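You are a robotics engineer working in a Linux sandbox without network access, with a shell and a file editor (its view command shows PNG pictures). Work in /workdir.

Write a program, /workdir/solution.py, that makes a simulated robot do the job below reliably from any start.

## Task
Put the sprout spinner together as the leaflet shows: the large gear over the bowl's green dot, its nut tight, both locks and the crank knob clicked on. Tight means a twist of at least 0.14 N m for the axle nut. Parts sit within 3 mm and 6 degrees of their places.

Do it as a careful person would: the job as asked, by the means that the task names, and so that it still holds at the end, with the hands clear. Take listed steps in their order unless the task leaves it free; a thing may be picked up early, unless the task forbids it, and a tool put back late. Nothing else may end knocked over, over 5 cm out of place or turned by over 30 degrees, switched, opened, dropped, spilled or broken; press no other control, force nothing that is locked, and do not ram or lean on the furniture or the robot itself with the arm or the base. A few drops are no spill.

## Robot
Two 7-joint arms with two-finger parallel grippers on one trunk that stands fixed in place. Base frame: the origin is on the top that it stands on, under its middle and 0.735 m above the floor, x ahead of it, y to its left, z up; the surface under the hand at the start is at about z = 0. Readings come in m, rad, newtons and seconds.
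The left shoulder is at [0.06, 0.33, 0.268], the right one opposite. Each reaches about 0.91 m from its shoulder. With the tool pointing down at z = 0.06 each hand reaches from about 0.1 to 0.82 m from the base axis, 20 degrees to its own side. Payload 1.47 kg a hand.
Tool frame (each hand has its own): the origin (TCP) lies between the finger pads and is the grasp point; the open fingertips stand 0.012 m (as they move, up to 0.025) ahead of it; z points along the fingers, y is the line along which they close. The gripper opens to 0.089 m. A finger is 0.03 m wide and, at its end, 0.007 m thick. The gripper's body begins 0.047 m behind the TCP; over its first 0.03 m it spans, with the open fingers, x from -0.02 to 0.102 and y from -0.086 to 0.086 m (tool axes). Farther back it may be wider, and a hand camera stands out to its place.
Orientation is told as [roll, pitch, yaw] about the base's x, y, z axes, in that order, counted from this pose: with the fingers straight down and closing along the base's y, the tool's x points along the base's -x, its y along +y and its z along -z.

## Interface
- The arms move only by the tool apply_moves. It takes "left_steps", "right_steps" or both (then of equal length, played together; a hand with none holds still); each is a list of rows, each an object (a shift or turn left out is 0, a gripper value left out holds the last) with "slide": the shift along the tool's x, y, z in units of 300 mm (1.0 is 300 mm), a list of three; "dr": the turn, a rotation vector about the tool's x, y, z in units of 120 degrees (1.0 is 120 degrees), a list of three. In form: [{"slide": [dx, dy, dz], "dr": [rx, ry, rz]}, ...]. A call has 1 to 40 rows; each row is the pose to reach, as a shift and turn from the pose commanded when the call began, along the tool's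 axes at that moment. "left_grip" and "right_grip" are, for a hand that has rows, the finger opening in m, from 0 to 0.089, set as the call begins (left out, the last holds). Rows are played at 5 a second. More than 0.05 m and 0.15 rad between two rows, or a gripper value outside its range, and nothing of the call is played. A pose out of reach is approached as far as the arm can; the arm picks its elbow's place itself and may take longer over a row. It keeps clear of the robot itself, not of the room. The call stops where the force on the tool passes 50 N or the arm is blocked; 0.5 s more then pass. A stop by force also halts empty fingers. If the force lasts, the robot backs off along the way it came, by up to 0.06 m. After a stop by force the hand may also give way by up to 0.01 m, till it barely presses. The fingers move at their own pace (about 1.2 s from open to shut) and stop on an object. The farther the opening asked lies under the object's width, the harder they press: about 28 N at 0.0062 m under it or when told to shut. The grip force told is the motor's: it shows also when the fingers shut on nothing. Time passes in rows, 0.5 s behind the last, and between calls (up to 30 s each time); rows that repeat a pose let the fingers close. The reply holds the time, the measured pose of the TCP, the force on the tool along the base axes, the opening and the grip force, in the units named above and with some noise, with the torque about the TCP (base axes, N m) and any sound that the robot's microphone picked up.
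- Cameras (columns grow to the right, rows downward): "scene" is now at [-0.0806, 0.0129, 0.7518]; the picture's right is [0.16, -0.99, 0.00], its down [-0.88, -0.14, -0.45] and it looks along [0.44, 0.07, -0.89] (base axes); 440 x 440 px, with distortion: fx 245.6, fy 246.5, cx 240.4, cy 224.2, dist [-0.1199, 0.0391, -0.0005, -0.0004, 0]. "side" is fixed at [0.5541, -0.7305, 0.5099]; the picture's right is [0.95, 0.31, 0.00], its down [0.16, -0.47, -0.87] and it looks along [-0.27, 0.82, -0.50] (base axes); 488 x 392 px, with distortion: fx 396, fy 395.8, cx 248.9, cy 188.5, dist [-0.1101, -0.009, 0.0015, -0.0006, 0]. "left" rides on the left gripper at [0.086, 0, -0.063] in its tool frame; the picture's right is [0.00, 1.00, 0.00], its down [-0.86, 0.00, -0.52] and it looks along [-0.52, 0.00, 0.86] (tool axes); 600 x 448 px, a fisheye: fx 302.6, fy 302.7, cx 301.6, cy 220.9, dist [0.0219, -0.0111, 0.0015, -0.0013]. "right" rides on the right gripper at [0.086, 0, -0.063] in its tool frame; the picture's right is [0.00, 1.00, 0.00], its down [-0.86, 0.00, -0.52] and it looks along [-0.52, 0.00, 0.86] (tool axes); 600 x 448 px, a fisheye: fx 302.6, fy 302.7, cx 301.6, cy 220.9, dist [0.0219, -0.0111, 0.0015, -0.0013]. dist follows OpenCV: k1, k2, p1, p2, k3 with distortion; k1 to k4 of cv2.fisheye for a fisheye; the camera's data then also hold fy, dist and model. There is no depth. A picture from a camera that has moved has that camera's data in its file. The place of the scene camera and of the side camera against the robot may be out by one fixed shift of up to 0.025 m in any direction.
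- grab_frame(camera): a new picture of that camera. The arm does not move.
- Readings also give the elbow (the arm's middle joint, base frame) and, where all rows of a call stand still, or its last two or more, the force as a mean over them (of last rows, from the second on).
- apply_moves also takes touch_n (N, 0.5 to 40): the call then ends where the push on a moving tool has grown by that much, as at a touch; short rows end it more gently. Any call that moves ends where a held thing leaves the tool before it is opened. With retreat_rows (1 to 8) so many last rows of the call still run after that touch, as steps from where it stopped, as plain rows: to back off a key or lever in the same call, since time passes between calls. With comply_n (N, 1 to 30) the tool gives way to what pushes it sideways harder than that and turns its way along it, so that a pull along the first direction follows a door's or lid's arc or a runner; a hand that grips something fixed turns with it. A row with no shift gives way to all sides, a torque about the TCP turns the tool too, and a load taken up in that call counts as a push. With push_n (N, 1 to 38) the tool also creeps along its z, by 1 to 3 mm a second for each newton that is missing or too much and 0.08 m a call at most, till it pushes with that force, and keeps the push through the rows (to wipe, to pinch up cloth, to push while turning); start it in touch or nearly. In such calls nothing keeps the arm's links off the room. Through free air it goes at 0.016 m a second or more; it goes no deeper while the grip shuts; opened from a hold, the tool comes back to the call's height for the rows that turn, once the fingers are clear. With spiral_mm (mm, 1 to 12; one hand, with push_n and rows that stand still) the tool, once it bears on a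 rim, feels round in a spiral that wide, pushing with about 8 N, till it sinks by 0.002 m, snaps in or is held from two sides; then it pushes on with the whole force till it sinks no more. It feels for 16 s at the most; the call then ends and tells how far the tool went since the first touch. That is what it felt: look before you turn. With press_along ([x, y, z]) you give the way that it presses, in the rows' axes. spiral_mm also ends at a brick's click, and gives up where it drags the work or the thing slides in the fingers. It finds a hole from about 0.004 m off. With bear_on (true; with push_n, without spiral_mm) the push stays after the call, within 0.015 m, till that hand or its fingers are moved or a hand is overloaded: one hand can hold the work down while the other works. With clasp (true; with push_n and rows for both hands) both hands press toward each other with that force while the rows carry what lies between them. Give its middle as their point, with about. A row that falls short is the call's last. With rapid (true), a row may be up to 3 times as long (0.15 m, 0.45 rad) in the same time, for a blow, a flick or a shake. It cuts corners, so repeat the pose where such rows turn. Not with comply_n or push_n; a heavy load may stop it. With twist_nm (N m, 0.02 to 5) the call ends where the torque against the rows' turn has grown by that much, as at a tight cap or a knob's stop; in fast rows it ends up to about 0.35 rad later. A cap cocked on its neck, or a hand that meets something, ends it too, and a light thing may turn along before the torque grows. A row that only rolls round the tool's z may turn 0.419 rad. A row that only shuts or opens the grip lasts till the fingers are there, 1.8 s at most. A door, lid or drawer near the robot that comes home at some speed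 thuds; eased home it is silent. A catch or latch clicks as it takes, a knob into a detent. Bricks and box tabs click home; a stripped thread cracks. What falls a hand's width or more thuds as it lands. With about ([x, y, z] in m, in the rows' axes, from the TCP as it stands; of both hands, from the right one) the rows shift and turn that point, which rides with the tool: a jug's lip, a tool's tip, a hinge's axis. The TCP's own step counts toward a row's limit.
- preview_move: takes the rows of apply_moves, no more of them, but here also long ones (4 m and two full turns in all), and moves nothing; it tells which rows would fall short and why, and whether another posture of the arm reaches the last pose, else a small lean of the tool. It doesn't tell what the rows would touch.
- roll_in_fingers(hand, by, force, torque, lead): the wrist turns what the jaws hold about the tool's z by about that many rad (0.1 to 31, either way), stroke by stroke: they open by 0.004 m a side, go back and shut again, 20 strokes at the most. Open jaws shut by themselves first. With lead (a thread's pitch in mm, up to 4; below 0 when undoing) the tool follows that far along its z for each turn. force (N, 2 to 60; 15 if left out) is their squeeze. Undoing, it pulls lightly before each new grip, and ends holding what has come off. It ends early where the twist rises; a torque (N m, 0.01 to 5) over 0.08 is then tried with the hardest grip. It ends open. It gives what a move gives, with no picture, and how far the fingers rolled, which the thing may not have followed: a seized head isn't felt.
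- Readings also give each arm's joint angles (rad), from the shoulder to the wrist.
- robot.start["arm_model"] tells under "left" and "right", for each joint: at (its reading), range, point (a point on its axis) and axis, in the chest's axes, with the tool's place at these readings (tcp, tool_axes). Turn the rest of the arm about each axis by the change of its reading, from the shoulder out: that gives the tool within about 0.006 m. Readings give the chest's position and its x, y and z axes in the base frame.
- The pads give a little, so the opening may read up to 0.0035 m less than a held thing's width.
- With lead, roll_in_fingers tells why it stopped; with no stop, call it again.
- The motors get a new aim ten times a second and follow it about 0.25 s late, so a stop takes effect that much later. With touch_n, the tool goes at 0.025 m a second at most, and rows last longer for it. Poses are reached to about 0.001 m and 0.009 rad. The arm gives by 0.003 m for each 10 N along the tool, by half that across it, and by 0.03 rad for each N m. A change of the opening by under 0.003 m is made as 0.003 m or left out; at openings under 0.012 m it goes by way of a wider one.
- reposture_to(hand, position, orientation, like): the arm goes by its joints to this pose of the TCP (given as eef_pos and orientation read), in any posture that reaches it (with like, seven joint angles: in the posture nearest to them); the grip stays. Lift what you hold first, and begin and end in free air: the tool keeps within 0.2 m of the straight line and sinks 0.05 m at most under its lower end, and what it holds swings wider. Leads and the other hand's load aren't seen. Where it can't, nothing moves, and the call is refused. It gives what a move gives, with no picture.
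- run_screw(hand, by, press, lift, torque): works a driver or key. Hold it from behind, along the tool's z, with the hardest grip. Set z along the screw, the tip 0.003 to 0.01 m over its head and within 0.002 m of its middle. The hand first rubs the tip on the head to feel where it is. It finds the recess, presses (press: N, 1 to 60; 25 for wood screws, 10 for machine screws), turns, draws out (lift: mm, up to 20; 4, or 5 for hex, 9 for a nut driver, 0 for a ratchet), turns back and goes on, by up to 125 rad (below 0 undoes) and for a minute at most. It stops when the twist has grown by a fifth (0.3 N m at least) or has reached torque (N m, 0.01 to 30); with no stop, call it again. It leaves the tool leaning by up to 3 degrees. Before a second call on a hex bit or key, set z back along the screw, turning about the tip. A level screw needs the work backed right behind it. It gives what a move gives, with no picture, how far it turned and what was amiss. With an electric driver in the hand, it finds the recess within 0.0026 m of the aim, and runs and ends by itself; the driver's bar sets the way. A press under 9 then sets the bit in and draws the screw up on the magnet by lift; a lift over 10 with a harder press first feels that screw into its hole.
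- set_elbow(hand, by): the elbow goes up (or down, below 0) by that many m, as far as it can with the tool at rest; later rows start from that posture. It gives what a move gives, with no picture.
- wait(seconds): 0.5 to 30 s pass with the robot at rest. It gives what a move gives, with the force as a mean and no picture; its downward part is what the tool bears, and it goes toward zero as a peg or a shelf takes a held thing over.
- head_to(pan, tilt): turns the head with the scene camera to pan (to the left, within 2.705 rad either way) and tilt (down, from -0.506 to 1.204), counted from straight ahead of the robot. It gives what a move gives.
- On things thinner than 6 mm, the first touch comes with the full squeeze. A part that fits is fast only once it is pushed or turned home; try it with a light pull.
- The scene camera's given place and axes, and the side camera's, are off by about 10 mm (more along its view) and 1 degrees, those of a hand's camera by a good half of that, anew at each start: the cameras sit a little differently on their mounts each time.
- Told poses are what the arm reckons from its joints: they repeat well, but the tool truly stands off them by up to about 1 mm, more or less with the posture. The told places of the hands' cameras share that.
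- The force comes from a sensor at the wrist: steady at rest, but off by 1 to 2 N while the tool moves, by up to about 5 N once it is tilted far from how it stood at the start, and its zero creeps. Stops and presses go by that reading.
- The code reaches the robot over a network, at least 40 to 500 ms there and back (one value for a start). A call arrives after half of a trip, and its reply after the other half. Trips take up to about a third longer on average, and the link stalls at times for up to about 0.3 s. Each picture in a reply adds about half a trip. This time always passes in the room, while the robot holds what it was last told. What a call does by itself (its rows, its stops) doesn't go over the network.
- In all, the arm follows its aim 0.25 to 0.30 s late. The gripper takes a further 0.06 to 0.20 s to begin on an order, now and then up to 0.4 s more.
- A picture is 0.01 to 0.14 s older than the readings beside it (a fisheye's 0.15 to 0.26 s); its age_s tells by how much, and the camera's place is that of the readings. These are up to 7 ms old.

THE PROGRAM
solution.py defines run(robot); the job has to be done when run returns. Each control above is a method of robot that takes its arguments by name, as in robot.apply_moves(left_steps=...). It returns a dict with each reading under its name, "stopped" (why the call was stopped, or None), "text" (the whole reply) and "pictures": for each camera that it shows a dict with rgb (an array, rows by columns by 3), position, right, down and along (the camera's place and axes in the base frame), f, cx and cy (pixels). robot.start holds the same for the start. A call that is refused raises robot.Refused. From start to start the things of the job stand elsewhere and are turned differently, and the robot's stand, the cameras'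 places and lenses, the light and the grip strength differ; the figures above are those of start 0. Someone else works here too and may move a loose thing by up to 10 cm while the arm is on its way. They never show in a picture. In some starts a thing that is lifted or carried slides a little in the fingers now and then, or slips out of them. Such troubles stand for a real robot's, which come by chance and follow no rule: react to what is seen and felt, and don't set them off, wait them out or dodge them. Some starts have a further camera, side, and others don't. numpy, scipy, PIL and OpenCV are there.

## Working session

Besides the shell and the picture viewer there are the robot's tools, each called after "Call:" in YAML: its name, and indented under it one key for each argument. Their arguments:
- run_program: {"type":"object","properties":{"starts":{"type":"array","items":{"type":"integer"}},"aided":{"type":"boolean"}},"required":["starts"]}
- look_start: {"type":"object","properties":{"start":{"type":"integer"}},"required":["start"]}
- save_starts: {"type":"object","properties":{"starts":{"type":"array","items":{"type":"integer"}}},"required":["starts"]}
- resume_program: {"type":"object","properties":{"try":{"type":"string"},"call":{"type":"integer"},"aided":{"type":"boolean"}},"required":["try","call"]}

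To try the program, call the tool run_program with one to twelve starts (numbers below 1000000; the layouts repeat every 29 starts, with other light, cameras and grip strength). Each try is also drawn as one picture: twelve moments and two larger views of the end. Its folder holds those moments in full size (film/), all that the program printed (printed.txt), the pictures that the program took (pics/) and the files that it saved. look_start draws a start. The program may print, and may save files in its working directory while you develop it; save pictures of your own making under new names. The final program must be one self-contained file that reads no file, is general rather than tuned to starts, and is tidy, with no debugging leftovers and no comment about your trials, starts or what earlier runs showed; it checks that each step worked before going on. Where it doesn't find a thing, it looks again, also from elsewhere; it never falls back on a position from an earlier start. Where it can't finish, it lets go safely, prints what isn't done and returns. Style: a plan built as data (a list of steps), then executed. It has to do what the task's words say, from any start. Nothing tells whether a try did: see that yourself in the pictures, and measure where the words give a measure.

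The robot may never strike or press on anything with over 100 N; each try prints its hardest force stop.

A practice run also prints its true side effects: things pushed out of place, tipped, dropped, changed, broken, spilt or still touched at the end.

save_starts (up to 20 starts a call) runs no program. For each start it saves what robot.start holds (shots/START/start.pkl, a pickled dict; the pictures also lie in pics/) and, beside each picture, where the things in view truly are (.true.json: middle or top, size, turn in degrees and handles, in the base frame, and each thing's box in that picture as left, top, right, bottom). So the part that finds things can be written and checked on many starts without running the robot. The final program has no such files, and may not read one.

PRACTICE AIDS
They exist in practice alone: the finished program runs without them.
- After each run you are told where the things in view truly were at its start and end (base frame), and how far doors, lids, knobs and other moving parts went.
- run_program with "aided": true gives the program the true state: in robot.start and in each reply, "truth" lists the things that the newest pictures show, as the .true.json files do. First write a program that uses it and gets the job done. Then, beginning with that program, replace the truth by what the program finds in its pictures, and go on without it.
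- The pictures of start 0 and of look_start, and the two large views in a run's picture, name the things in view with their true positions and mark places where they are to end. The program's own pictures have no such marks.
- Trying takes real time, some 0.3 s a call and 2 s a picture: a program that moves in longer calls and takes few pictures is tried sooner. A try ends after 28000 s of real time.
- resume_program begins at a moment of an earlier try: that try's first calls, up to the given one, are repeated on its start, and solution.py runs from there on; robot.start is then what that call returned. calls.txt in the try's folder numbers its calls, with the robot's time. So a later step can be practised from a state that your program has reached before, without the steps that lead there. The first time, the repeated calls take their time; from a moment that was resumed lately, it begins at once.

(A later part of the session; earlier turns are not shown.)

```bash
cd /workdir/dev; cat src/75_grips.py src/80_looking.py
```

```text
# ---------------------------------------------------------------- planning grips

BACK_OFF, LIFT = 0.065, 0.05
RELAY_COST, TOPPLING_COST, SPARE_BAND_COST = 4.0, 2.0, 3.0


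def leaning_grips(kind, band, lean):
    """The best grips with the tool at one lean to the part's axis, for several heights of the fingertips above what
    the part stands or lies on, and with an upright tool also a little to either side. Each is a tool pose in the part's
    frame and a cost for how poorly it holds."""
    contact = np.linspace([*band.at, band.z[0]], [*band.at, band.z[1]], 41) * MM
    tip, R = fingertip(band.shut), turn(Y, lean) @ FINGERS_DOWN
    aside, depth = np.array(list(itertools.product(np.arange(-14, 14.1), np.arange(0, 12, 0.5)))).T * MM
    tools = pose(R, contact[20] - apply(R, aside[:, None] * X + (tip - depth)[:, None] * Z))
    x, _, z = np.moveaxis(carry(inverse(tools), contact), -1, 0)
    inset = np.min([PAD_HALF_WIDTH - abs(x), tip - z, z - tip + PAD_LENGTH], 0)
    held = ramp(inset, 0, 5 * MM).mean(1) * length(contact[-1] - contact[0])
    cost = np.where(held > 1.2 * MM, 7 * MM / (held + 1e-9), np.inf) + 25 * abs(aside)
    way_in = np.concatenate([finger_balls(band.ajar) - [0, 0, back, 0] for back in np.linspace(0, BACK_OFF, 9)])
    closing = finger_balls(band.shut + 2.4 * MM)
    for balls, least, good in ((closing, 0.3, 1.1), (way_in, 1, 2.5), (np.array(BODY) * MM, 8, 15)):
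        cost += tightness((kind.distance(carry(tools, balls[:, :3])) - balls[:, 3]).min(1), least * MM, good * MM)
    corners = carry(tools, np.array([[side * PAD_HALF_WIDTH, 0, tip] for side in (-1, 1)]))
    standing = (corners[..., 2] if math.cos(lean) > 0 else kind.height - corners[..., 2]).min(1)
    lying = kind.radius - (corners[..., 0] * np.sign(R[0, 2])).max(1)
    limits = [(standing > a * MM) & (lying > b * MM) for a in (-np.inf, 1.6, 2.6, 4.5) for b in (-np.inf, 1.6, 3, 5)]
    limits += [side * aside > 4.5 * MM for side in (-1, 1) if lean == 0]
    choices = [np.where(limit, cost, np.inf) for limit in limits]
    return [(tools[i], cost[i]) for i in sorted({choice.argmin() for choice in choices if np.isfinite(choice.min())})]


@functools.cache
def grips(kind, band):
    leans = np.arange(-180, 180, 15) if kind.small else np.arange(-52.5, 53, 7.5)
    leans = np.r_[leans, leans + 180] if kind is LARGE_GEAR else leans
    tools, costs = map(np.array, zip(*(grip for lean in leans for grip in leaning_grips(kind, band, lean * DEG))))
    if kind.eared:
        return np.concatenate([tools, about(np.r_[band.at, 0] * MM, spin(Z, math.pi)) @ tools]), np.tile(costs, 2)
    return tools, costs + SPARE_BAND_COST * kind.bands.index(band)


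def alike(kind, T):
    """The poses of a part that are as good as this one for taking hold of it."""
    if kind is LARGE_GEAR:
        return T @ spin(Z, circle(kind.teeth))
    return T[None] if kind.eared else squared(T) @ spin(Z, circle(24 if abs(T[2, 2]) > 0.5 else 72))


def hand_cost(space, thing, band, tools):
    """A cost for how little room a hand has to shut on a thing at these tool poses, and to come and go."""
    fingers = np.concatenate([finger_balls(band.shut), finger_balls(band.ajar)])
    way_in = np.concatenate([finger_balls(band.ajar)[::2] - [0, 0, back, 0] for back in (0.012, 0.03, BACK_OFF)])
    body = np.concatenate([np.array(BODY) * MM - [0, 0, back, 0] for back in (0, BACK_OFF)])

    def over_table(poses):
        balls = np.concatenate([finger_balls(band.ajar), body[:len(BODY)]])
        return np.where((poses[:, 2, :3] @ balls[:, :3].T + poses[:, 2, 3:] > balls[:, 3]).all(1), 0, np.inf)

    def room_for(balls, least, good):
        return lambda poses: space.tightness(space.clearance(moved_balls(poses, balls), [thing], good), least, good)

    return screened(tools, over_table, room_for(body, 8 * MM, 22 * MM), room_for(fingers, MM, 3 * MM),
                    room_for(way_in, 2 * MM, 6 * MM))


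def arm_cost(space, arm, band, tools, detours):
    """A cost for how hard it is for an arm to be at these tool poses, and to go from there to each of their detours."""
    def cramp(gap):
        return lambda q: 2 * space.tightness(space.arm_clearance(arm, q, gap), LEAST_CLEARANCE, 0.04)

    q = arm.chain.postures(tools)
    cost = screened(q, arm.chain.strain, cramp(band.ajar))
    for detour in detours:
        possible = np.isfinite(cost)
        if possible.any():
            there = arm.chain.postures(detour(tools[possible]))
            jump = np.where(abs(there - q[possible]).max(1) < 1.2, 0, np.inf)
            cost[possible] += jump + 0.3 * screened(there, arm.chain.strain, cramp(band.shut))
    return cost + space.misgivings(arm, backed(tools))


def backed(tools):
    return tools @ shift(-BACK_OFF * Z)


@dataclass
class Site:
    """A pose in which a part is to be taken or put down.

    `lift` is how far straight above it the part is carried, `sweep` how far it is turned to and fro there, and
    `upright` whether the tool has to be along the part's axis. A part that topples when let go ends at the pose `after`.
    """
    pose: np.ndarray
    lift: float = LIFT
    sweep: float = 0.0
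    upright: bool = False
    after: np.ndarray = None

    def costs(self, space, thing, band, arms, tools):
        """For each of the arms, a cost for holding the thing here by a band at each of these tool poses."""
        turns = [about(place_of(self.pose), spin(Z, side * self.sweep)) for side in (-1, 1) if self.sweep]

        def along_axis(poses):
            off = length(carry(inverse(poses), place_of(self.pose) + np.outer([0, 0.04], Z))[..., :2]).max(1)
            return np.where(off < 3 * MM, 0, np.inf) if self.upright else 0.6 * np.arccos(np.clip(-poses[:, 2, 2], -1, 1))

        def room_when(motion):
            return lambda poses: hand_cost(space, thing, band, motion @ poses) / (1 + len(turns))

        hand = screened(tools, along_axis, *map(room_when, [pose(), *turns])) + TOPPLING_COST * (self.after is not None)
        detours = [backed] + [motion.__matmul__ for motion in [shift(self.lift * Z), *turns]]
        costs, possible = np.tile(hand, (len(arms), 1)), np.isfinite(hand)
        for arm, cost in zip(arms, costs):
            cost[possible] += arm_cost(space, arm, band, tools[possible], detours) if possible.any() else 0
        return costs

    def table(self, space, thing):
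        """For each arm and each of the part's grips, the least cost here and the tool pose that has it."""
        tables = []
        for band in thing.kind.bands:
            tools = alike(thing.kind, self.pose)[:, None] @ grips(thing.kind, band)[0]
            costs = self.costs(space, thing, band, space.arms, tools.reshape(-1, 4, 4)).reshape(2, *tools.shape[:2])
            tables.append((costs.min(1), tools[costs.argmin(1), np.arange(tools.shape[1])]))
        return [np.concatenate(column, 1) for column in zip(*tables)]


def free_spots(space, thing):
    """Level places with room for a thing and the hand round it: one near the thing, and one that both arms reach well."""
    places = GROUND[(abs(GROUND[..., 0] - 0.32) < 0.14) & (abs(GROUND[..., 1]) < 0.6)]
    places = places[abs(board_distance(space.boards, places)) > thing.kind.extent + 0.012]
    room = np.min([space.room.distance(places + 0.02 * Z)] + [
        length((places - other.middle)[:, :2]) - other.kind.extent
        for other in space.parts + space.fixtures[1:] if other is not thing], 0) - thing.kind.extent
    reach = np.array([abs(length(places - arm.base) - 0.38) for arm in space.arms])
    spots = []
    for remoteness in (reach.min(0) + 0.5 * length(places - thing.middle), reach.max(0)):
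        cost = 0.25 * tightness(room, 0.015, 0.08) + remoteness
        if np.isfinite(cost.min(initial=np.inf)):
            spots.append(places[cost.argmin()])
    return [spot + ground_at(space.boards, spot) * Z for spot in spots]


def resting_sites(space, thing):
    """Ways to put a thing down for a new grip: upright, aslant and, if it is far over, so that it topples back."""
    kind, sites = thing.kind, []
    ways = [(0, 0, yaw) for yaw in circle(8 if kind.eared else 1) if kind is not KNOB]
    tilts = [(tilt, tilt) for tilt in kind.lying[:1] if kind.small or tilt_of(thing.pose) > math.pi / 2]
    tilts += [kind.toppling] * bool(tilt_of(thing.pose) > kind.toppling[0] * DEG)
    ways += [(*pair, azimuth) for pair in tilts for azimuth in circle(8)]
    for spot, (*pair, azimuth) in itertools.product(free_spots(space, thing), ways):
        before, after = (resting_pose(kind, attitude(tilt * DEG, azimuth), spot * [1, 1, 0], spot[2]) for tilt in pair)
        sites.append(Site(before, after=after if pair[0] != pair[1] else None))
    return sites


def present_site(space, thing):
    """The site where a thing is now, with a lift that takes it clear of the spinner if it is on or in that."""
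    return Site(thing.pose, max(0.135 - thing.bottom, 0.03) if space.on_spinner(thing) else LIFT)


def next_move(space, thing, seat):
    """The first move of the cheapest way to the seat: the arm, its band and tool pose, and the site to take the thing to."""
    bands, hold_cost = zip(*((band, cost) for band in thing.kind.bands for cost in grips(thing.kind, band)[1]))
    (here, tools), there = present_site(space, thing).table(space, thing), seat.table(space, thing)[0] + hold_cost
    sites, onward = [seat], [there]
    if (here + there).min() > RELAY_COST + there.min() + 2:
        rests = resting_sites(space, thing)
        puts = np.array([site.table(space, thing)[0] for site in rests]).reshape(-1, *there.shape)
        takes = np.array([put if site.after is None else Site(site.after).table(space, thing)[0]
                          for site, put in zip(rests, puts)]).reshape(puts.shape)
        to_go = (takes + there).min((1, 2)) + RELAY_COST
        between = (takes[:, None] + hold_cost + puts).min((2, 3)) + RELAY_COST
        for _ in range(2):
            to_go = np.minimum(to_go, (between + to_go).min(1, initial=np.inf))
        sites, onward = sites + rests, onward + list(puts + hold_cost + to_go[:, None, None])
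    total = here + np.array(onward)
    if not np.isfinite(total.min()):
        raise Trouble(f'no grip on the {thing.kind.name} leads to its seat')
    site, arm, grip = np.unravel_index(total.argmin(), total.shape)
    return space.arms[arm], bands[grip], tools[arm, grip], sites[site]
# ---------------------------------------------------------------- looking

TABLE_LOW, TABLE_HIGH = np.array([-0.06, -1.05]), np.array([0.66, 1.05])
SURE, LIKELY, PLAUSIBLE = 0.42, 0.33, 0.27
STRAIGHT_DOWN = 0.54
SEARCH_RADIUS = 0.13


def from_above(directions):
    return 2 * ramp(directions[:, 2], 0.99, 0.8) + 3 * ramp(directions[:, 2], 0.8, 0.5)


def from_aside(views, point, elevation=52 * DEG):
    """A cost for directions of view that prefers a slant and a new side."""
    def cost(directions):
        nearest = np.max([directions @ unit(view.eye - point) for view in views], 0)
        return 3 * abs(np.arcsin(directions[:, 2]) - elevation) + 6 * ramp(nearest, math.cos(40 * DEG), math.cos(15 * DEG))
    return cost


def from_near(direction):
    return lambda directions: 8 * (1 - directions @ unit(direction))


def facing_wall(outward):
    return lambda directions: 20 * ramp(directions @ outward, 0.55, 0.05)


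def look_at(space, point, distance, preference, thing=None):
    """A picture of a point from whichever free hand gets one most easily, with a `preference` for where from."""
    options = []
    for arm, farther in itertools.product([arm for arm in space.arms if not arm.load], (0, 0.05, 0.11, 0.17)):
        tools = arm.facing(point, distance + farther, circle(18)[:, None], STRAIGHT_DOWN + 0.27 * np.arange(-3, 3))
        directions = unit(place_of(tools @ arm.lens) - point)
        sight = point + directions[:, None] * np.linspace(0.03, distance, 12)[:, None]
        sight = np.concatenate([sight, np.zeros(sight.shape[:-1] + (1,))], -1)
        free = np.minimum(space.clearance(sight, [thing]), apart(sight, space.columns))
        whim = min(space.failures, 3) * space.dice.random(len(tools))
        options.append((arm, tools, preference(directions) + 15 * farther + 3 * ramp(free, 0.012, 0) + whim))
    return space.snap(space.reach_best(options))


def view_of(space, thing, view):
    """The view less all that may hide the thing: parts mounted after it, and others that are nearer to the camera."""
    below = (space.mounted if space.on_spinner(thing) else []) + [thing]
    below = below[:below.index(thing) + 1]
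    hiders = [other for other in space.parts if other not in below and (
        other in space.mounted and thing in space.mounted or length(other.middle - view.eye) < length(thing.middle - view.eye))]
    bowl = next((other for other in below if other.kind is BOWL), None)
    return view.without(hiders, bowl if bowl is not thing and thing.middle[2] < BOWL.height + 0.01 else None)


def look_twice(space, thing):
    """A picture of a thing from above and one from aside."""
    distance = 0.15 + 0.6 * thing.kind.radius
    views = [look_at(space, thing.middle, distance, from_above, thing)]
    return views + [look_at(space, thing.middle, distance, from_aside(views, thing.middle), thing)]


def photograph_table(space):
    """Overlapping pictures of the whole table, taken from the hands along a line ahead of the robot, each time another."""
    ahead, span, views = next(space.search_lines), GROUND[space.room.table][:, 1], []
    for aside in (0.42, 0.2, 0, -0.2, -0.42):
        point = np.array([ahead, (span.min() + span.max()) / 2 + aside, 0])
        azimuths = (np.arange(-40, 41, 20) + np.array([[0], [180]])).reshape(-1, 1) * DEG
        options = [(arm, arm.facing(point, 0.44, azimuths, np.array([0.4, STRAIGHT_DOWN])), 0) for arm in space.arms]
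        with contextlib.suppress(Blocked):
            views.append(space.snap(space.reach_best(options)))
            views[-1].learn_cast(WORK_STRIP)
    if len(views) < 3:
        raise Trouble('the hands get too few pictures of the table')
    return views


def nearest_views(views, point):
    return sorted(views, key=lambda view: length(view.eye - point) + 1 - view.sees(point + 0.03 * heading(circle(8))).mean())


def promise(space, kind, place):
    """From 0 to 1: less for a place inside something else, behind the arms, or where a close look has led to nothing."""
    looks = sum(length((place - empty)[:2]) < 0.03 for empty in space.empty_places)
    free = ramp(space.room.distance(place[None])[0], -0.012, 0.025) if kind.small else 1
    return space.room.admits(kind, place) * free * ramp(place[0], 0, 0.06) * 0.25 ** looks


def take_stock(space, kind):
    """Lists one more loose part of a kind, at a rough pose, if one shows in the pictures of the whole table."""
    views = [view.without(space.parts) for view in space.overview]
    candidates = sorted([(likeness * promise(space, kind, place), place) for likeness, place in
                         sightings(kind, views, TABLE_LOW, TABLE_HIGH)[:12]], key=lambda candidate: -candidate[0])
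    best, best_merit = None, 0.015
    for likeness, place in candidates[:4 if kind.small else 8]:
        if likeness * 0.8 > best_merit:
            found = recognise(kind, place, nearest_views(views, place)[:1], space.boards)
            merit = likeness * found.quality ** 0.7 * (kind.small or kind.colour != 'white' or found.quality > 0.24)
            if merit > best_merit:
                best, best_merit = found, merit
    if best:
        space.parts.append(Thing(kind, best.pose))


def chart_table(space):
    """Finds the boards and the missing parts in the pictures of the whole table, and charts what else stands there."""
    missing = list(PARTS)
    for thing in space.parts:
        missing.remove(thing.kind)
    space.boards = space.boards or find_boards(space.overview, TABLE_LOW, TABLE_HIGH)
    for kind in [kind for kind in missing if not kind.small]:
        take_stock(space, kind)
    space.room = Room(space.overview, space.parts + space.boards, space.room)
    for kind in [kind for kind in missing if kind.small]:
        take_stock(space, kind)


def search_table(space):
    """Strikes off the loose parts that have no tries left, and looks over the table if any part is missing."""
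    for thing in space.loose:
        if thing.tries <= 0:
            space.parts.remove(thing)
            space.empty_places += [thing.middle] * (not thing.certain)
    if space.room and not space.room.rough and len(space.parts) < len(PARTS):
        space.overview = photograph_table(space)
        chart_table(space)


def first_look(space):
    """Charts the room from the pictures at the start, and then the table from the hands."""
    cameras = {arm.name: arm.camera for arm in space.arms}
    views = [View(picture, cameras.get(name) or Camera(), space.start_balls)
             for name, picture in space.link.robot.start['pictures'].items()]
    for view in views:
        view.learn_cast(WORK_STRIP)
    space.room = Room(views, [])
    for arm in space.arms:
        arm.set_fingers(WIDEST)
    space.overview = photograph_table(space)
    chart_table(space)


def calibrate(space, arm, bowl):
    """Learns how a hand's camera sits on its mount, from pictures of the bowl taken while the hand turns above it."""
    out = (bowl.middle - arm.base) * [1, 1, 0]
    place = arm.base + unit(out) * np.clip(length(out), 0.3, 0.6) + 0.215 * Z
    azimuths = angle_about(Z, X, -out) + np.array([-2.3, -0.77, 0.77, 2.3]) * np.sign(arm.q[6] or 1)
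    stops = [pose(turn(Z, azimuth + np.array([0, -0.2, 0.2])) @ FINGERS_DOWN, place) for azimuth in azimuths]
    views = []
    for tools in stops + [arm.facing(place_of(bowl.pose) + BOWL.height * Z, 0.17, circle(12), STRAIGHT_DOWN)]:
        with contextlib.suppress(Blocked):
            views.append(space.snap(space.reach_best([(arm, tools, 0)])))
    far = [view for view in space.overview if view.camera is arm.camera]
    for group, reaches in ((views, (16, 12, 8, 6, 5)), (views + far, (3, 2, 2, 1.5))):
        bowl.pose = fit(BOWL, bowl.pose, group, slack(8, 0, 0, 5), reaches, camera=arm.camera).pose
        for view in views + far:
            view.mask_robot()
    if len(views) < 3 or min(fit(BOWL, bowl.pose, [view], slack(0.5), (2, 2)).quality for view in views) < PLAUSIBLE:
        arm.camera.mount = pose()
        raise Lost(bowl, f'the {arm.name} camera does not show it where it was')
    return place_of(fit(BOWL, bowl.pose, views, slack(8, 0, 0, 5), FINE).pose)


def calibrate_cameras(space):
    """Calibrates both hands, shifts their told places so that they agree on where the bowl is, and charts the table anew."""
    bowl = next_part(space, BOWL)
    places = np.array([calibrate(space, arm, bowl) for arm in space.arms])
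    if length(places[0] - places[1]) > 6 * MM:
        raise Lost(bowl, 'the hands do not agree on where it is')
    for arm, place in zip(space.arms, places):
        arm.camera.offset = places.mean(0) - place
    space.parts, space.boards = [bowl], []
    chart_table(space)


def next_part(space, kind, near=np.zeros(3)):
    """The loose part of a kind that is nearest to a place. One that is not on the table may have fallen into the spinner."""
    if not any(thing.kind is kind for thing in space.loose):
        if not space.mounted:
            raise Trouble(f'the {kind.name} is not in sight')
        space.parts.append(Thing(kind, shift(0.05 * Z) @ space.mounted[0].pose, fallen=True))
    return min([thing for thing in space.loose if thing.kind is kind], key=lambda thing: length(thing.middle - near))


def fits_nearby(space, thing, views):
    """Fits of a loose part: where it was last seen, anywhere near on the table, and then in or on the spinner."""
    kind, middle = thing.kind, thing.middle
    if thing.bottom > 3 * BOARD_TOP or space.on_spinner(thing):
        yield refine(kind, thing.pose, [view_of(space, thing, view) for view in views], slack(3, 4, 8, 10))
    others = [other for other in space.parts if other is not thing]
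    table = [view.without([other for other in others if other.kind is kind
                           or length(other.middle - view.eye) < length(middle - view.eye)]) for view in views]
    level = min(middle[2], BOARD_TOP + kind.extent) + 3 * MM if kind.height < 0.05 else None
    places = [place for _, place in sightings(kind, table, middle - SEARCH_RADIUS, middle + SEARCH_RADIUS, level)[:3]]
    places.sort(key=lambda place: length(place - middle))
    if not places or length((places[0] - middle)[:2]) > 5 * MM:
        places.insert(0, middle)
    for place in places:
        yield recognise(kind, place, table, space.boards)
    if len(views) > 1 and space.mounted and length((middle - space.mounted[0].middle)[:2]) < 0.1 + SEARCH_RADIUS:
        hiders = [other for other in others if other.kind is kind or other not in space.mounted]
        yield recognise_aloft(kind, space.mounted[0].middle, [view.without(hiders) for view in views])


def best_nearby(space, thing, views):
    """The first sure fit of a loose part or, failing one, the best."""
    best = Fit(thing.pose)
    for found in fits_nearby(space, thing, views):
        if found.quality > best.quality and space.room.admits(thing.kind, carry(found.pose, thing.kind.middle)):
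            best = found
        if best.quality > SURE:
            break
    return best


def check_neighbours(space, thing, views):
    """Brings the poses of the loose parts round a thing up to date."""
    for other in space.loose:
        if other is not thing and length(other.middle - thing.middle) < 0.2:
            showing = [view for view in views if view_of(space, other, view).sees(other.middle)[0]]
            if showing and max(coverage(other.kind, other.pose, view) for view in showing) < 0.3:
                found = best_nearby(space, other, showing)
                if found.quality > SURE:
                    other.pose = found.pose


def locate(space, thing):
    """Sets a loose part's pose from close pictures, looking from farther off while it does not show."""
    kind, distance = thing.kind, 0.15 + 0.6 * thing.kind.radius
    needed = PLAUSIBLE if kind.colour == 'black' or space.failures > 3 else LIKELY
    for wider in (0.14 * thing.fallen, 0.1, 0):
        views = []
        for _ in range(2):
            preference = from_aside(views, thing.middle) if views else from_above
            views.append(look_at(space, thing.middle, distance + wider, preference, thing))
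            found = best_nearby(space, thing, views)
            if found.quality > PLAUSIBLE:
                thing.pose, wider = found.pose, 0
        thing.fallen = False
        if found.quality > needed and all(
                fit(kind, thing.pose, [view_of(space, thing, view)], slack(0.5, 0.5), (2, 2)).quality > 0.18 for view in views):
            thing.certain = found.quality > SURE
            check_neighbours(space, thing, views)
            return find_open_end(space, thing, views) if kind is LOCK else None
    raise Lost(thing, 'it is not where it was seen')


def find_open_end(space, thing, views):
    """Turns a lock's pose end for end if its bore shows at the top, looking along it if neither end shows."""
    for _ in range(3):
        evidence = hole_evidence(thing.kind, thing.pose, [view_of(space, thing, view) for view in views])
        if abs(evidence) > 0.4:
            thing.pose = thing.pose @ about(thing.kind.middle, spin(X, math.pi * (evidence < 0)))
            return
        axis, fresh = axis_of(thing.pose), from_aside(views, thing.middle, 40 * DEG)
        views.append(look_at(space, thing.middle, 0.15, lambda d: fresh(d) + 8 * (1 - abs(d @ axis)), thing))
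    raise Trouble(f'the ends of the {thing.kind.name} cannot be told apart')


def dot_place(T):
    """Where a pose of the bowl has the green dot, and the way that its wall faces there."""
    return carry(T, GREEN_DOT), unit(-T[:3, 1] - 0.18 * Z)


def dot_evidence(space, bowl, T, view):
    """Up to 1 where a view shows the green dot where this pose of the bowl has it, down to -1 where it shows none."""
    spot, outward = dot_place(T)
    view = view.without([thing for thing in space.parts if thing is not bowl and dot(thing.middle - spot, outward) > 0])
    patch = carry(T, GREEN_DOT + np.array(list(itertools.product(range(-6, 7, 2), [0], range(-6, 7, 2)))) * MM)
    green = ramp((sample(view.colour('green'), view.project(patch)) > 0.5).mean(), 0.02, 0.2)
    facing = unit(view.eye - spot) @ outward
    return view.sees(patch).all() * (green * ramp(facing, 0, 0.1) - (1 - green) * ramp(facing, 0.1, 0.4))


def find_green_dot(space):
    """Finds the bowl, with its pose turned so that the green dot is where GREEN_DOT says."""
    bowl = next_part(space, BOWL)
    locate(space, bowl)
    near, far = sorted([bowl.pose, bowl.pose @ spin(Z, math.pi)], key=lambda T: carry(T, GREEN_DOT)[0])
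    evidence = 0
    for T, sign in ((near, 1), (far, -1)):
        spot, outward = dot_place(T)
        view = look_at(space, spot, 0.18, facing_wall(outward), bowl)
        if fit(BOWL, T, [view], slack(1, 0, 0, 1), FINE).quality < 0.2:
            raise Trouble('the bowl is not where it was seen')
        evidence += sign * dot_evidence(space, bowl, T, view)
        if evidence > 0.6:
            break
    if abs(evidence) < 0.6:
        raise Trouble('the green dot does not show on either side of the bowl')
    bowl.pose, space.mounted = near if evidence > 0 else far, [bowl]
```

```bash
cd /workdir/dev; cat src/85_handling.py src/90_plan.py
```

```text
# ---------------------------------------------------------------- handling parts

GUARD_FORCE, LIGHT_PUSH = 6, 4
NUT_TORQUE, NUT_LEAD, NUT_LEAST_TURNS = 0.19, 1.0, 3


@dataclass(frozen=True)
class Seat:
    """Where and how a part is fitted: on which `host`, and `at` which place of it in millimetres.

    `heights` are those of the part's foot above the table, in millimetres: where it clears all that is mounted, where
    it may first touch, and where pushing lightly leaves it. `sweep` is how many degrees it is turned to and fro to
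    find its way in. `finish` makes it fast and lets go of it, which takes it down by `travel` more.
    """
    kind: Kind
    host: Kind
    at: tuple
    heights: tuple
    finish: object
    sweep: float = 0
    travel: float = 0

    @property
    def tolerance(self):
        """How far off its height the part may seem, and still be in and not caught on something."""
        return min((self.heights[1] - self.heights[2]) / 2, 4.5) * MM

    def pose(self, space):
        host = levelled(space.mounted_part(self.host).pose)
        T = host @ shift(np.array([*self.at, self.heights[2]]) * MM - host[2, 3] * Z)
        return meshed(T, space.mounted_part(SMALL_GEAR).pose) if self.kind is LARGE_GEAR else T

    def site(self, space):
        return Site(self.pose(space), (self.heights[0] - self.heights[2]) * MM, self.sweep * DEG, self.finish is screw_tight)


def meshed(large, small):
    """The large gear's pose, turned so that its teeth pass between those of the small one."""
    toward = angle_about(Z, X, place_of(large - small))
    phase = (yaw_of(small) - toward) * SMALL_GEAR.teeth + (yaw_of(large) - toward - math.pi) * LARGE_GEAR.teeth
    return large @ spin(Z, wrap(math.pi - phase) / LARGE_GEAR.teeth)


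def pick_up(space, thing, arm, band, tool):
    kind, grip, lift = thing.kind, inverse(thing.pose) @ tool, present_site(space, thing).lift
    arm.set_fingers(band.ajar)
    space.travel(arm, backed(tool), [tool])
    found = fit(kind, thing.pose, [view_of(space, thing, space.snap(arm))], slack(1, 0.3, 1, 0.5), (4, *FINE))
    if found.quality < 0.2 or length(carry(found.pose, kind.middle) - thing.middle) > 4 * MM:
        raise Trouble(f'the {kind.name} is no longer where it was')
    tool, thing.pose = found.pose @ grip, found.pose
    space.setbacks.append((arm, backed(tool)))
    if arm.feel_to(tool @ shift(-0.012 * Z), 5 * MM, GUARD_FORCE) or arm.feel_to(tool, 2 * MM, GUARD_FORCE):
        raise Trouble(f'the fingers met something on their way to the {kind.name}')
    arm.settle(tool)
    if length(place_of(arm.tool - tool)) > 2.5 * MM:
        raise Trouble(f'the fingers do not get to the {kind.name}')
    arm.set_fingers(0)
    if not -3.5 * MM < arm.gap - band.shut < 3.5 * MM:
        raise Trouble(f'the fingers did not shut on the {kind.name} as they should')
    space.setbacks.pop()
    arm.load, arm.band, arm.hold, arm.grip = thing, band, centred(kind, band, inverse(arm.tool) @ thing.pose), grip
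    if arm.feel_to(shift(lift * Z) @ arm.tool, 5 * MM, 2 * GUARD_FORCE):
        raise Trouble(f'the {kind.name} does not lift')


def centred(kind, band, hold):
    """A part's pose in the tool, as the pads leave it: its band midway between them and flat against them."""
    middle = np.array([*band.at, np.mean(band.z)]) * MM
    flat = unit(axis_of(hold) * [1, 0, 1])
    R = Rotation.from_rotvec(np.cross(axis_of(hold), flat)).as_matrix() @ hold[:3, :3]
    if kind.eared:
        R = turn(flat, wrap(angle_about(flat, R[:, 1], Y), math.pi)) @ R
    return pose(R, carry(hold, middle) * [1, 0, 1] - R @ middle)


def check_hold(arm, view):
    """Corrects the pose of the held part by what the hand's own camera shows of it, by much only on good evidence.

    The part can slide down and swing between the pads, but only a large one shows its swing.
    """
    thing, closing = arm.load, arm.tool[:3, 1]
    axes = np.c_[np.cross(closing, axis_of(thing.pose)), closing, axis_of(thing.pose)]

    def moved(start, aside, down, swing, reaches):
        leeway = np.array([aside, 0.1, down, 0.1, 0.2 if thing.kind.small else swing, 2 if thing.kind.teeth else 1e-3])
        guess = shift(-start * MM * Z) @ thing.pose
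        return fit(thing.kind, guess, [view], leeway * np.repeat([MM, DEG], 3), (*reaches, *FINE), axes)

    near = moved(0, 0.7, 0.8, 1, (4,))
    far = max((moved(start, 1, 4, 4, (12, 8, 5)) for start in ((0, 5, 10) if thing.kind.wide else (0,))),
              key=lambda found: found.quality)
    found = far if far.quality > 1.3 * near.quality else near
    if found.quality > PLAUSIBLE:
        thing.pose, arm.hold = found.pose, inverse(arm.tool) @ found.pose


def placings(space, arm, site):
    """The poses that the held part may have at a site, and a cost for each."""
    kind = arm.load.kind
    frames = alike(kind, site.pose)
    if kind not in (LID, LARGE_GEAR):
        frames = frames @ spin(Z, angle_about(Z, arm.grip[:3, 1], Y))
    return frames, site.costs(space, arm.load, arm.band, [arm], frames @ arm.grip)[0]


def carry_to(space, arm, site):
    """Brings the held part to above a site, and gives the pose that it is to have there."""
    frames, costs = placings(space, arm, site)
    above, down = shift(site.lift * Z) @ frames @ inverse(arm.hold), shift(-site.lift * Z)
    space.reach_best([(arm, above, costs)], then=lambda tool: [down @ tool, backed(down @ tool)])
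    return frames[np.argmin([arm.miss(tool) for tool in above])]


def let_go(arm):
    """Opens the fingers a little, draws the hand back along them, and opens them wide."""
    thing, arm.load = arm.load, None
    arm.set_fingers(arm.band.ajar if thing else min(arm.gap + 12 * MM, WIDEST))
    arm.feel_to(backed(arm.tool), 5 * MM, 2 * GUARD_FORCE)
    arm.set_fingers(WIDEST)


def put_down(space, arm, site):
    target = carry_to(space, arm, site)
    check_hold(arm, space.snap(arm))
    tool = target @ inverse(arm.hold)
    if not arm.feel_to(shift(6 * MM * Z) @ tool, 5 * MM, GUARD_FORCE):
        arm.feel_to(shift(-4 * MM * Z) @ tool, 0.8 * MM, 2)
    let_go(arm)


def move_spinner(space, T):
    """Slides and turns all that is mounted so that the spinner's body comes to a pose, or to that pose turned round."""
    body = spinner_body(space).pose
    motion = shift(place_of(T - body) * [1, 1, 0]) @ about(place_of(body), spin(Z, wrap(yaw_of(T) - yaw_of(body), math.pi)))
    for thing in space.mounted:
        thing.pose = motion @ thing.pose


def spinner_body(space):
    """The part to know the spinner's place by: its lid if that is on, and else its bowl."""
    return [thing for thing in space.mounted if thing.kind.eared][-1]


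def check_spinner(space, view):
    """Tells whether a view shows the spinner where it was, and corrects its place a little, the more the steeper the view."""
    body = spinner_body(space)
    found = fit(body.kind, body.pose, [view_of(space, body, view)], slack(1.5, 0.7, 0.1, 0.5), (5, *FINE))
    change = untwist(inverse(body.pose) @ found.pose)
    if found.quality < LIKELY or found.share_seen < 0.1 or length(change[:2]) > 3.5 * MM:
        return False
    trust = 0.7 * ramp(unit(view.eye - carry(body.pose, body.kind.rings[0].centre))[2], 0.25, 0.6)
    move_spinner(space, body.pose @ twist(trust * change))
    return True


def find_spinner(space):
    """Finds the spinner anew with a free hand."""
    body, top = spinner_body(space), [thing for thing in space.mounted if thing.kind.wide][-1]
    for search in (False, True, True):
        if search:
            view, centre = look_at(space, top.middle, 0.36, from_above, top), top.middle
            for _, place in sightings(top.kind, [view], centre - 0.2, centre + 0.2, top.pose[2, 3] + top.kind.rings[0].z * MM)[:1]:
                move_spinner(space, shift(place - centre) @ body.pose)
        views = [view_of(space, body, view) for view in look_twice(space, body)]
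        found = refine(body.kind, scan(body.kind, [body.pose], views, 2.5 * MM), views, slack(3, 0.1, 0.1, 10))
        if found.quality > PLAUSIBLE:
            return move_spinner(space, found.pose)
    raise Trouble('the spinner is not in sight')


def find_crank_pin(space):
    """Sets the turn of the large gear from pictures that show its crank pin beyond doubt."""
    gear, views = space.mounted_part(LARGE_GEAR), []
    for lean in (0.15, 0, 0.35, -0.3):
        view = look_at(space, carry(gear.pose, np.r_[CRANK, 21] * MM), 0.16, from_near(Z + lean * gear.pose[:3, 0]), gear)
        views.append(view_of(space, gear, view))
        found = refine(LARGE_GEAR, gear.pose, views, slack(1, 0.5, 0.5, 5), rough=False)
        if found.quality < PLAUSIBLE:
            find_spinner(space)
            views.clear()
            continue
        second, best = np.sort(mark_evidence(LARGE_GEAR, found.pose, views)[1])[-2:]
        if best > max(1.5, 1.4 * second):
            gear.pose = levelled(found.pose)
            return
    if not space.on_spinner(next_part(space, KNOB)):
        raise Trouble('the crank pin does not show')


def slide_on(arm, seat, target):
    """Lowers the held part onto its seat, feeling for the way in where it does not go by itself; False if there is none."""
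    def tool_at(height):
        return shift(Z * (height - target[2, 3])) @ target @ inverse(arm.hold)

    def short():
        return arm.load.pose[2, 3] - target[2, 3]

    def turn_to(angle):
        now = angle_about(Z, tool_at(0)[:3, 1], arm.tool[:3, 1])
        arm.press(LIGHT_PUSH, list(about(place_of(target), spin(Z, np.linspace(0, angle - now, 11)[1:])) @ arm.tool))

    ready = tool_at(seat.heights[1] * MM + 4 * MM)
    arm.go(tool_at(arm.load.pose[2, 3]))
    if arm.feel_to(ready, 5 * MM, GUARD_FORCE):
        return False
    arm.settle(ready)
    arm.feel_to(tool_at(target[2, 3] - MM), MM, 3)
    turning = [functools.partial(turn_to, share * seat.sweep * DEG) for share in (0.5, 1, 0.3, -0.4, -1, 0) if seat.kind.teeth]
    spiral = functools.partial(arm.press, 10, spiral_mm=4)
    for tactic in [functools.partial(arm.press, LIGHT_PUSH), *turning, spiral, *turning]:
        before = short()
        tactic()
        while -7 * MM < short() < before - 1.5 * MM:
            before = short()
            arm.press(LIGHT_PUSH)
        if short() < seat.tolerance:
            return short() > -7 * MM
    return False


def rest(space, arm):
    arm.press(8)
    let_go(arm)


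def push_till_click(space, arm, thing, forces):
    """Pushes ever harder till one more part has clicked on. The push leans toward the arm's base, since the arm gives
    outward, and toward the middle of the bowl, which would else tip."""
    outward = (thing.middle - space.mounted[0].middle) * [1, 1, 0]
    lean = 0.2 * arm.tool[2, 2] * unit((thing.middle - arm.base) * [1, 1, 0]) - 0.15 * unit(outward) * ramp(length(outward), 0.06, 0.09)
    before = space.link.clicks
    for force in forces:
        if space.link.clicks <= before:
            arm.press(force, lean=lean)


def push_with_fingertips(space, thing):
    tools = pose(turn(Z, circle(24)) @ FINGERS_DOWN, carry(thing.pose, thing.kind.height * Z) + (fingertip(0) + 0.035) * Z)
    arm = space.reach_best([(arm, tools, 0) for arm in space.arms], then=lambda tool: [shift(-0.035 * Z) @ tool])
    start = min(tools, key=arm.miss)
    arm.set_fingers(0)
    arm.settle(start)
    if arm.feel_to(shift(-0.04 * Z) @ start, 2 * MM, 3):
        push_till_click(space, arm, thing, (18, 25, 33))
    arm.go(start)
    arm.set_fingers(WIDEST)


def click(space, arm):
    """Pushes the part home: in the grip, and then with the shut fingertips on its top if it is not fast."""
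    thing, wanted = arm.load, space.clicks_wanted + 1
    if space.link.clicks < wanted:
        push_till_click(space, arm, thing, (14, 18, 22))
    let_go(arm)
    for _ in range(2):
        if space.link.clicks < wanted:
            push_with_fingertips(space, thing)
    if space.link.clicks < wanted:
        raise Trouble(f'the {thing.kind.name} does not click')


def secure(space):
    """Clicks on again any part that was heard to pop off."""
    for thing in [thing for thing in space.mounted if thing.kind in CLICKING] * 2:
        if space.link.clicks < space.clicks_wanted:
            push_with_fingertips(space, thing)
    if space.link.clicks < space.clicks_wanted:
        raise Trouble('a part that was clicked on has come loose')


def screw_tight(space, arm):
    """Turns the nut down till it takes the torque. One that binds within its first turns is undone again."""
    arm.load, rolled = None, 0
    for _ in range(4):
        text = arm.command('roll_in_fingers', hand=arm.name, by=25, lead=NUT_LEAD, torque=NUT_TORQUE)['text']
        rolled += float(re.search(r'fingers rolled: *([-\d.]+)', text)[1])
        if 'rose to the torque' in text and rolled > NUT_LEAST_TURNS * 2 * math.pi:
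            return let_go(arm)
    arm.command('roll_in_fingers', hand=arm.name, by=-min(rolled + 3, 25), lead=-NUT_LEAD)
    raise Trouble('the nut does not screw down tight')


def seated_fit(space, thing):
    """The fit of a mounted part in new pictures, which is higher up if the part has caught on something."""
    views = [view_of(space, thing, view) for view in look_twice(space, thing)]
    found = refine(thing.kind, thing.pose, views, slack(1, 0.7, 0.5, 5), rough=False)
    raised = max((refine(thing.kind, shift(height * MM * Z) @ thing.pose, views, slack(1.5, 2, 2, 5), rough=False)
                  for height in (6, 10, 14, 19)), key=lambda other: other.quality)
    return raised if raised.quality > max(1.25 * found.quality, PLAUSIBLE) else found


def inspect(space, thing, dragged):
    """Looks whether a part that counts as mounted sits in its place, and makes it a loose part again if not."""
    for searched in (dragged, True):
        if searched:
            with contextlib.suppress(Trouble):
                find_spinner(space)
        found = seated_fit(space, thing)
        if found.quality > 0.2 and length(place_of(found.pose - thing.pose)) < 3.5 * MM:
            if thing.kind.eared:
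                move_spinner(space, found.pose)
            thing.pose = pose(turn(Z, yaw_of(found.pose)), place_of(thing.pose))
            return
    space.mounted.remove(thing)
    thing.pose, thing.fallen = (found.pose, False) if found.quality > PLAUSIBLE else (thing.pose, True)
    raise Trouble(f'the {thing.kind.name} does not sit in its place')


def fetch(space, seat):
    """Gets a part into a hand with a grip that suits its seat, by way of the table where it needs a new grip."""
    thing = next_part(space, seat.kind, place_of(seat.pose(space)))
    thing.tries -= 1
    for _ in range(4):
        locate(space, thing)
        seat_site = seat.site(space)
        arm, band, tool, site = next_move(space, thing, seat_site)
        pick_up(space, thing, arm, band, tool)
        if site is seat_site:
            return arm
        put_down(space, arm, site)
    raise Trouble(f'the {seat.kind.name} was put down too often')


def aim(space, arm, seat):
    """Brings the held part to above its seat, checks on both, and gives the pose that the part is to have."""
    for searched in (False, True):
        target = inverse(seat.pose(space)) @ carry_to(space, arm, seat.site(space))
        view = space.snap(arm)
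        check_hold(arm, view)
        if check_spinner(space, view) or searched:
            return seat.pose(space) @ target
        find_spinner(space)


def lift_clear(arm):
    arm.feel_to(shift(max(0.135 - arm.load.bottom, 0.01) * Z) @ arm.tool, 5 * MM, 2 * GUARD_FORCE)


def mount(space, seat):
    """Brings a part to its seat, fits it and checks it: by sight, unless its click or its torque has told."""
    secure(space)
    if seat.kind is KNOB:
        find_crank_pin(space)
    arm = fetch(space, seat)
    thing = arm.load
    for last in (False, True):
        target = aim(space, arm, seat)
        if slide_on(arm, seat, target):
            break
        lift_clear(arm)
        if last:
            raise Trouble(f'the {seat.kind.name} does not go onto its seat')
    drag = place_of(thing.pose - target) * [1, 1, 0]
    dragged = length(drag) > 2.5 * MM
    if dragged and seat.host is not LARGE_GEAR:
        move_spinner(space, shift(drag) @ spinner_body(space).pose)
    seat.finish(space, arm)
    thing.pose = pose(turn(Z, yaw_of(thing.pose)), place_of(seat.pose(space)) - seat.travel * MM * Z)
    space.mounted.append(thing)
    if seat.finish is rest:
        inspect(space, thing, dragged)
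    elif dragged:
        with contextlib.suppress(Trouble):
            find_spinner(space)


def withdraw(space):
    """Takes both hands well away from the spinner."""
    secure(space)
    for arm in space.arms:
        if not space.make_way(arm, np.array([[*space.mounted[0].middle, 0.16]])):
            print(f'The {arm.name} hand stays near the spinner.')


def recover(space):
    """Leaves both hands empty and clear, with what they held lying on the table."""
    for arm in space.arms:
        if arm.load:
            lift_clear(arm)
            put_down(space, arm, min(resting_sites(space, arm.load),
                                     key=lambda site: placings(space, arm, site)[1].min() + 2 * tilt_of(site.pose)))
        elif space.room and arm.gap < WIDEST - 4 * MM:
            let_go(arm)


def give_up(space):
    """Sets down whatever is still held: on a free spot or else straight below."""
        recover(space)
    for arm in space.arms:
        if arm.load:
            with contextlib.suppress(Trouble):
                arm.feel_to(shift(-arm.load.bottom * Z) @ arm.tool, 3 * MM, 3)
                let_go(arm)
# ---------------------------------------------------------------- the plan

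ATTEMPTS = 10


@dataclass(frozen=True)
class Step:
    text: str
    action: object
    arguments: tuple = ()


def fitting(text, *seat, **more):
    return Step(text, mount, (Seat(*seat, **more),))


PLAN = [
    Step('look over the table', first_look),
    Step('calibrate the hand cameras', calibrate_cameras),
    Step('find the bowl and its green dot', find_green_dot),
    fitting('basket onto the centre pin', BASKET, BOWL, (0, 0), (120, 24, 10), rest),
    fitting('drive disc onto the basket', DISC, BOWL, (0, 0), (120, 71, 64), rest),
    fitting('lid on, its axle over the green dot', LID, BOWL, (0, 0), (130, 110, 85.6), rest),
    fitting('click the first lock on', LOCK, LID, EARS[0], (125, 103, 92), click, travel=1.5),
    fitting('click the second lock on', LOCK, LID, EARS[1], (125, 103, 92), click, travel=1.5),
    fitting('small gear onto the shaft', SMALL_GEAR, LID, (0, 0), (132, 110, 90), rest, sweep=35),
    fitting('large gear onto the axle', LARGE_GEAR, LID, AXLE, (135, 115, 90), rest, sweep=8),
    fitting('screw the nut tight', NUT, LID, AXLE, (135, 115, 111), screw_tight, sweep=45, travel=6.5),
    fitting('click the knob onto the crank pin', KNOB, LARGE_GEAR, CRANK, (155, 111, 99.5), click, travel=1.5),
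    Step('take the hands clear', withdraw),
]


def carry_out(space, step):
    """Tries a step, clearing up after each failure and searching for what is lost. Tells whether it was done."""
    for space.failures in range(ATTEMPTS):
        try:
            recover(space)
            search_table(space)
            step.action(space, *step.arguments)
            return True
        except Exception as trouble:
            print(f'{step.text}: {trouble}')
    return False


def run(robot):
    space = Workspace(robot)
    for index, step in enumerate(PLAN):
        if not carry_out(space, step):
            give_up(space)
            print('Not done:', '; '.join(step.text for step in PLAN[index:]))
            return
    print('The spinner is put together.')
```

```bash
cd /workdir/dev; rm -rf src_029; cp -r src src_029; awk 'length($0)>120 {print FILENAME":"FNR":"$0}' src/*.py | sed 's/^src\///'
```

```text
20_kinematics.py:12:FINGER += [(x, out, back, r) for out, back, r in ((9, 45, 9), (17, 55, 10), (26, 65, 11), (30, 75, 12)) for x in (-9, 9)]
20_kinematics.py:88:            bend = np.arccos((dot(reach, reach) - dot(W - E, W - E) - dot(E - S, E - S)) / (2 * length(W - E) * length(E - S)))
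30_parts.py:50:    It is held by the first of its `bands` if that can be done. `marks` are spots of another colour (x, y, z, radius) that
30_parts.py:135:                  rings=(Ring(14, 11), Ring(14, 5), Ring(0, 5.5), *[Ring(z, 37.3, teeth=28, depth=5.2) for z in (0, 8)]),
30_parts.py:150:    The pose of a part that has `fallen` is only a guess, and a close look has made sure of one that is `certain`. One with
40_views.py:116:                share = ramp(cv2.morphologyEx(light, cv2.MORPH_BLACKHAT, np.ones((71, 71))), 0.5, 1.1) * ramp(light, 4.3, 3.8)
40_views.py:134:        """This view less the pixels that show any of these things, and less all outside the mouth of a `window` bowl."""
50_fitting.py:39:        centres, outer = (np.repeat([piece[i] for piece in pieces], [len(piece[0]) for piece in pieces], 0) for i in (2, 3))
50_fitting.py:55:        return np.where(self.outer[:, None], 0.8 * step if self.teeth else sharp * (0.35 + 0.9 * np.maximum(step, -0.3)), sharp)
50_fitting.py:111:    state, result = np.r_[np.zeros(6), untwist(camera.mount) if camera else np.zeros(6), np.zeros(3 * count + 1)], Fit(guess)
50_fitting.py:113:        edges = [Edges(kind, shift(own) @ result.pose, view, reach) for view, own in zip(views, state[12:-1].reshape(-1, 3))]
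50_fitting.py:130:            change = np.linalg.solve(jacobian.T * weight @ jacobian + prior, jacobian.T * weight @ offset - prior @ state)
50_fitting.py:158:    rings = view.project(centre) + np.array([0.35, 1.9])[:, None, None] * heading(circle(12))[:, :2] * radius * view.scale(centre)
50_fitting.py:172:    """The pose turned to where the part's colour juts out beyond its rim, on two opposite sides as far as these show."""
55_finding.py:33:        seen, seen_around = disk_mean(visible, 0, 0.85 * kind.radius), disk_mean(visible, outside, outside + 0.012) + 1e-3
55_finding.py:45:    """The boards that parts are laid out on: rectangles of their size that cover much of their colour and little wood."""
55_finding.py:53:    shapes = [ramp(board_distance([Thing(BOARD, spin(Z, yaw))], around), SEARCH_CELL / 2, -SEARCH_CELL / 2) for yaw in yaws]
55_finding.py:56:    return [Thing(BOARD, pose(turn(Z, yaw), place * [1, 1, 0])) for yaw, place in zip(yaws[likeness.argmax(0)[peaks]], grid[peaks])]
55_finding.py:154:    places = [place for _, place in sorted(seen, key=lambda sighting: -sighting[0])[:2 if kind.small else 8:1 if kind.small else 3]]
60_room.py:69:        hull = cv2.fillConvexPoly(np.zeros(x.shape, np.uint8), cv2.convexHull(np.int32(np.argwhere(self.table)[:, ::-1])), 1)
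60_room.py:77:        """False where a part would be in or behind something on the far side, so that it can only be a picture of one."""
70_motion.py:55:    `load` is the thing it holds, by which `band`; `hold` is that thing's pose in the tool, and `grip` the tool pose on it
70_motion.py:93:        return np.concatenate([*self.chain.balls(q), moved_balls(self.chain.forward(q), np.array([*HAND_BULK, *held]))], -2)
70_motion.py:136:            reply = self.command('reposture_to', hand=self.name, position=(place_of(target) - self.camera.offset).tolist(),
70_motion.py:198:                if all(q is not None and all(abs(q - dead).max() > 0.05 for dead in self.dead_ends) for q in stops[1:-1]):
70_motion.py:232:        return bool(self.mounted) and thing.middle[2] > 0.03 and length((thing.middle - self.mounted[0].middle)[:2]) < 0.115
70_motion.py:251:                distance[near] = np.minimum(distance[near], thing.kind.distance(carry(inverse(thing.pose), points[near])))
70_motion.py:257:        The robot itself keeps its fingers out of a wider zone round the columns, whose edge counts as the least clearance.
70_motion.py:264:                       apart(hand, arm.chain.column), apart(hand, inner), apart(fingers, self.keep_out) + LEAST_CLEARANCE], 0)
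70_motion.py:290:        detours = [[arm.q, *vias, goal] for vias in itertools.product(*(self.ways_out(arm, q, avoid) for q in (arm.q, goal)))]
70_motion.py:320:        """Takes an arm to a tool pose, with room to go on to the poses `then`. A pose that it fails at is remembered."""
70_motion.py:337:            cost += 3 * np.exp(-(length(place_of(tools - failed)) / 0.1) ** 2 - ((tools - failed)[:, :3, :3] ** 2).sum((1, 2)))
70_motion.py:343:            return 0.25 * abs(q - arm.q).max(1) + 2 * self.tightness(self.posture_clearance(arm, q), LEAST_CLEARANCE, 0.04)
75_grips.py:91:    `upright` whether the tool has to be along the part's axis. A part that topples when let go ends at the pose `after`.
75_grips.py:105:            return np.where(off < 3 * MM, 0, np.inf) if self.upright else 0.6 * np.arccos(np.clip(-poses[:, 2, 2], -1, 1))
75_grips.py:128:    """Level places with room for a thing and the hand round it: one near the thing, and one that both arms reach well."""
75_grips.py:162:    """The first move of the cheapest way to the seat: the arm, its band and tool pose, and the site to take the thing to."""
80_looking.py:17:        return 3 * abs(np.arcsin(directions[:, 2]) - elevation) + 6 * ramp(nearest, math.cos(40 * DEG), math.cos(15 * DEG))
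80_looking.py:48:        other in space.mounted and thing in space.mounted or length(other.middle - view.eye) < length(thing.middle - view.eye))]
80_looking.py:61:    """Overlapping pictures of the whole table, taken from the hands along a line ahead of the robot, each time another."""
80_looking.py:76:    return sorted(views, key=lambda view: length(view.eye - point) + 1 - view.sees(point + 0.03 * heading(circle(8))).mean())
80_looking.py:80:    """From 0 to 1: less for a place inside something else, behind the arms, or where a close look has led to nothing."""
80_looking.py:162:    """Calibrates both hands, shifts their told places so that they agree on where the bowl is, and charts the table anew."""
80_looking.py:174:    """The loose part of a kind that is nearest to a place. One that is not on the table may have fallen into the spinner."""
80_looking.py:238:                fit(kind, thing.pose, [view_of(space, thing, view)], slack(0.5, 0.5), (2, 2)).quality > 0.18 for view in views):
85_handling.py:34:        return Site(self.pose(space), (self.heights[0] - self.heights[2]) * MM, self.sweep * DEG, self.finish is screw_tight)
85_handling.py:135:    motion = shift(place_of(T - body) * [1, 1, 0]) @ about(place_of(body), spin(Z, wrap(yaw_of(T) - yaw_of(body), math.pi)))
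85_handling.py:146:    """Tells whether a view shows the spinner where it was, and corrects its place a little, the more the steeper the view."""
85_handling.py:163:            for _, place in sightings(top.kind, [view], centre - 0.2, centre + 0.2, top.pose[2, 3] + top.kind.rings[0].z * MM)[:1]:
85_handling.py:176:        view = look_at(space, carry(gear.pose, np.r_[CRANK, 21] * MM), 0.16, from_near(Z + lean * gear.pose[:3, 0]), gear)
85_handling.py:192:    """Lowers the held part onto its seat, feeling for the way in where it does not go by itself; False if there is none."""
85_handling.py:209:    turning = [functools.partial(turn_to, share * seat.sweep * DEG) for share in (0.5, 1, 0.3, -0.4, -1, 0) if seat.kind.teeth]
85_handling.py:231:    lean = 0.2 * arm.tool[2, 2] * unit((thing.middle - arm.base) * [1, 1, 0]) - 0.15 * unit(outward) * ramp(length(outward), 0.06, 0.09)
85_handling.py:239:    tools = pose(turn(Z, circle(24)) @ FINGERS_DOWN, carry(thing.pose, thing.kind.height * Z) + (fingertip(0) + 0.035) * Z)
```

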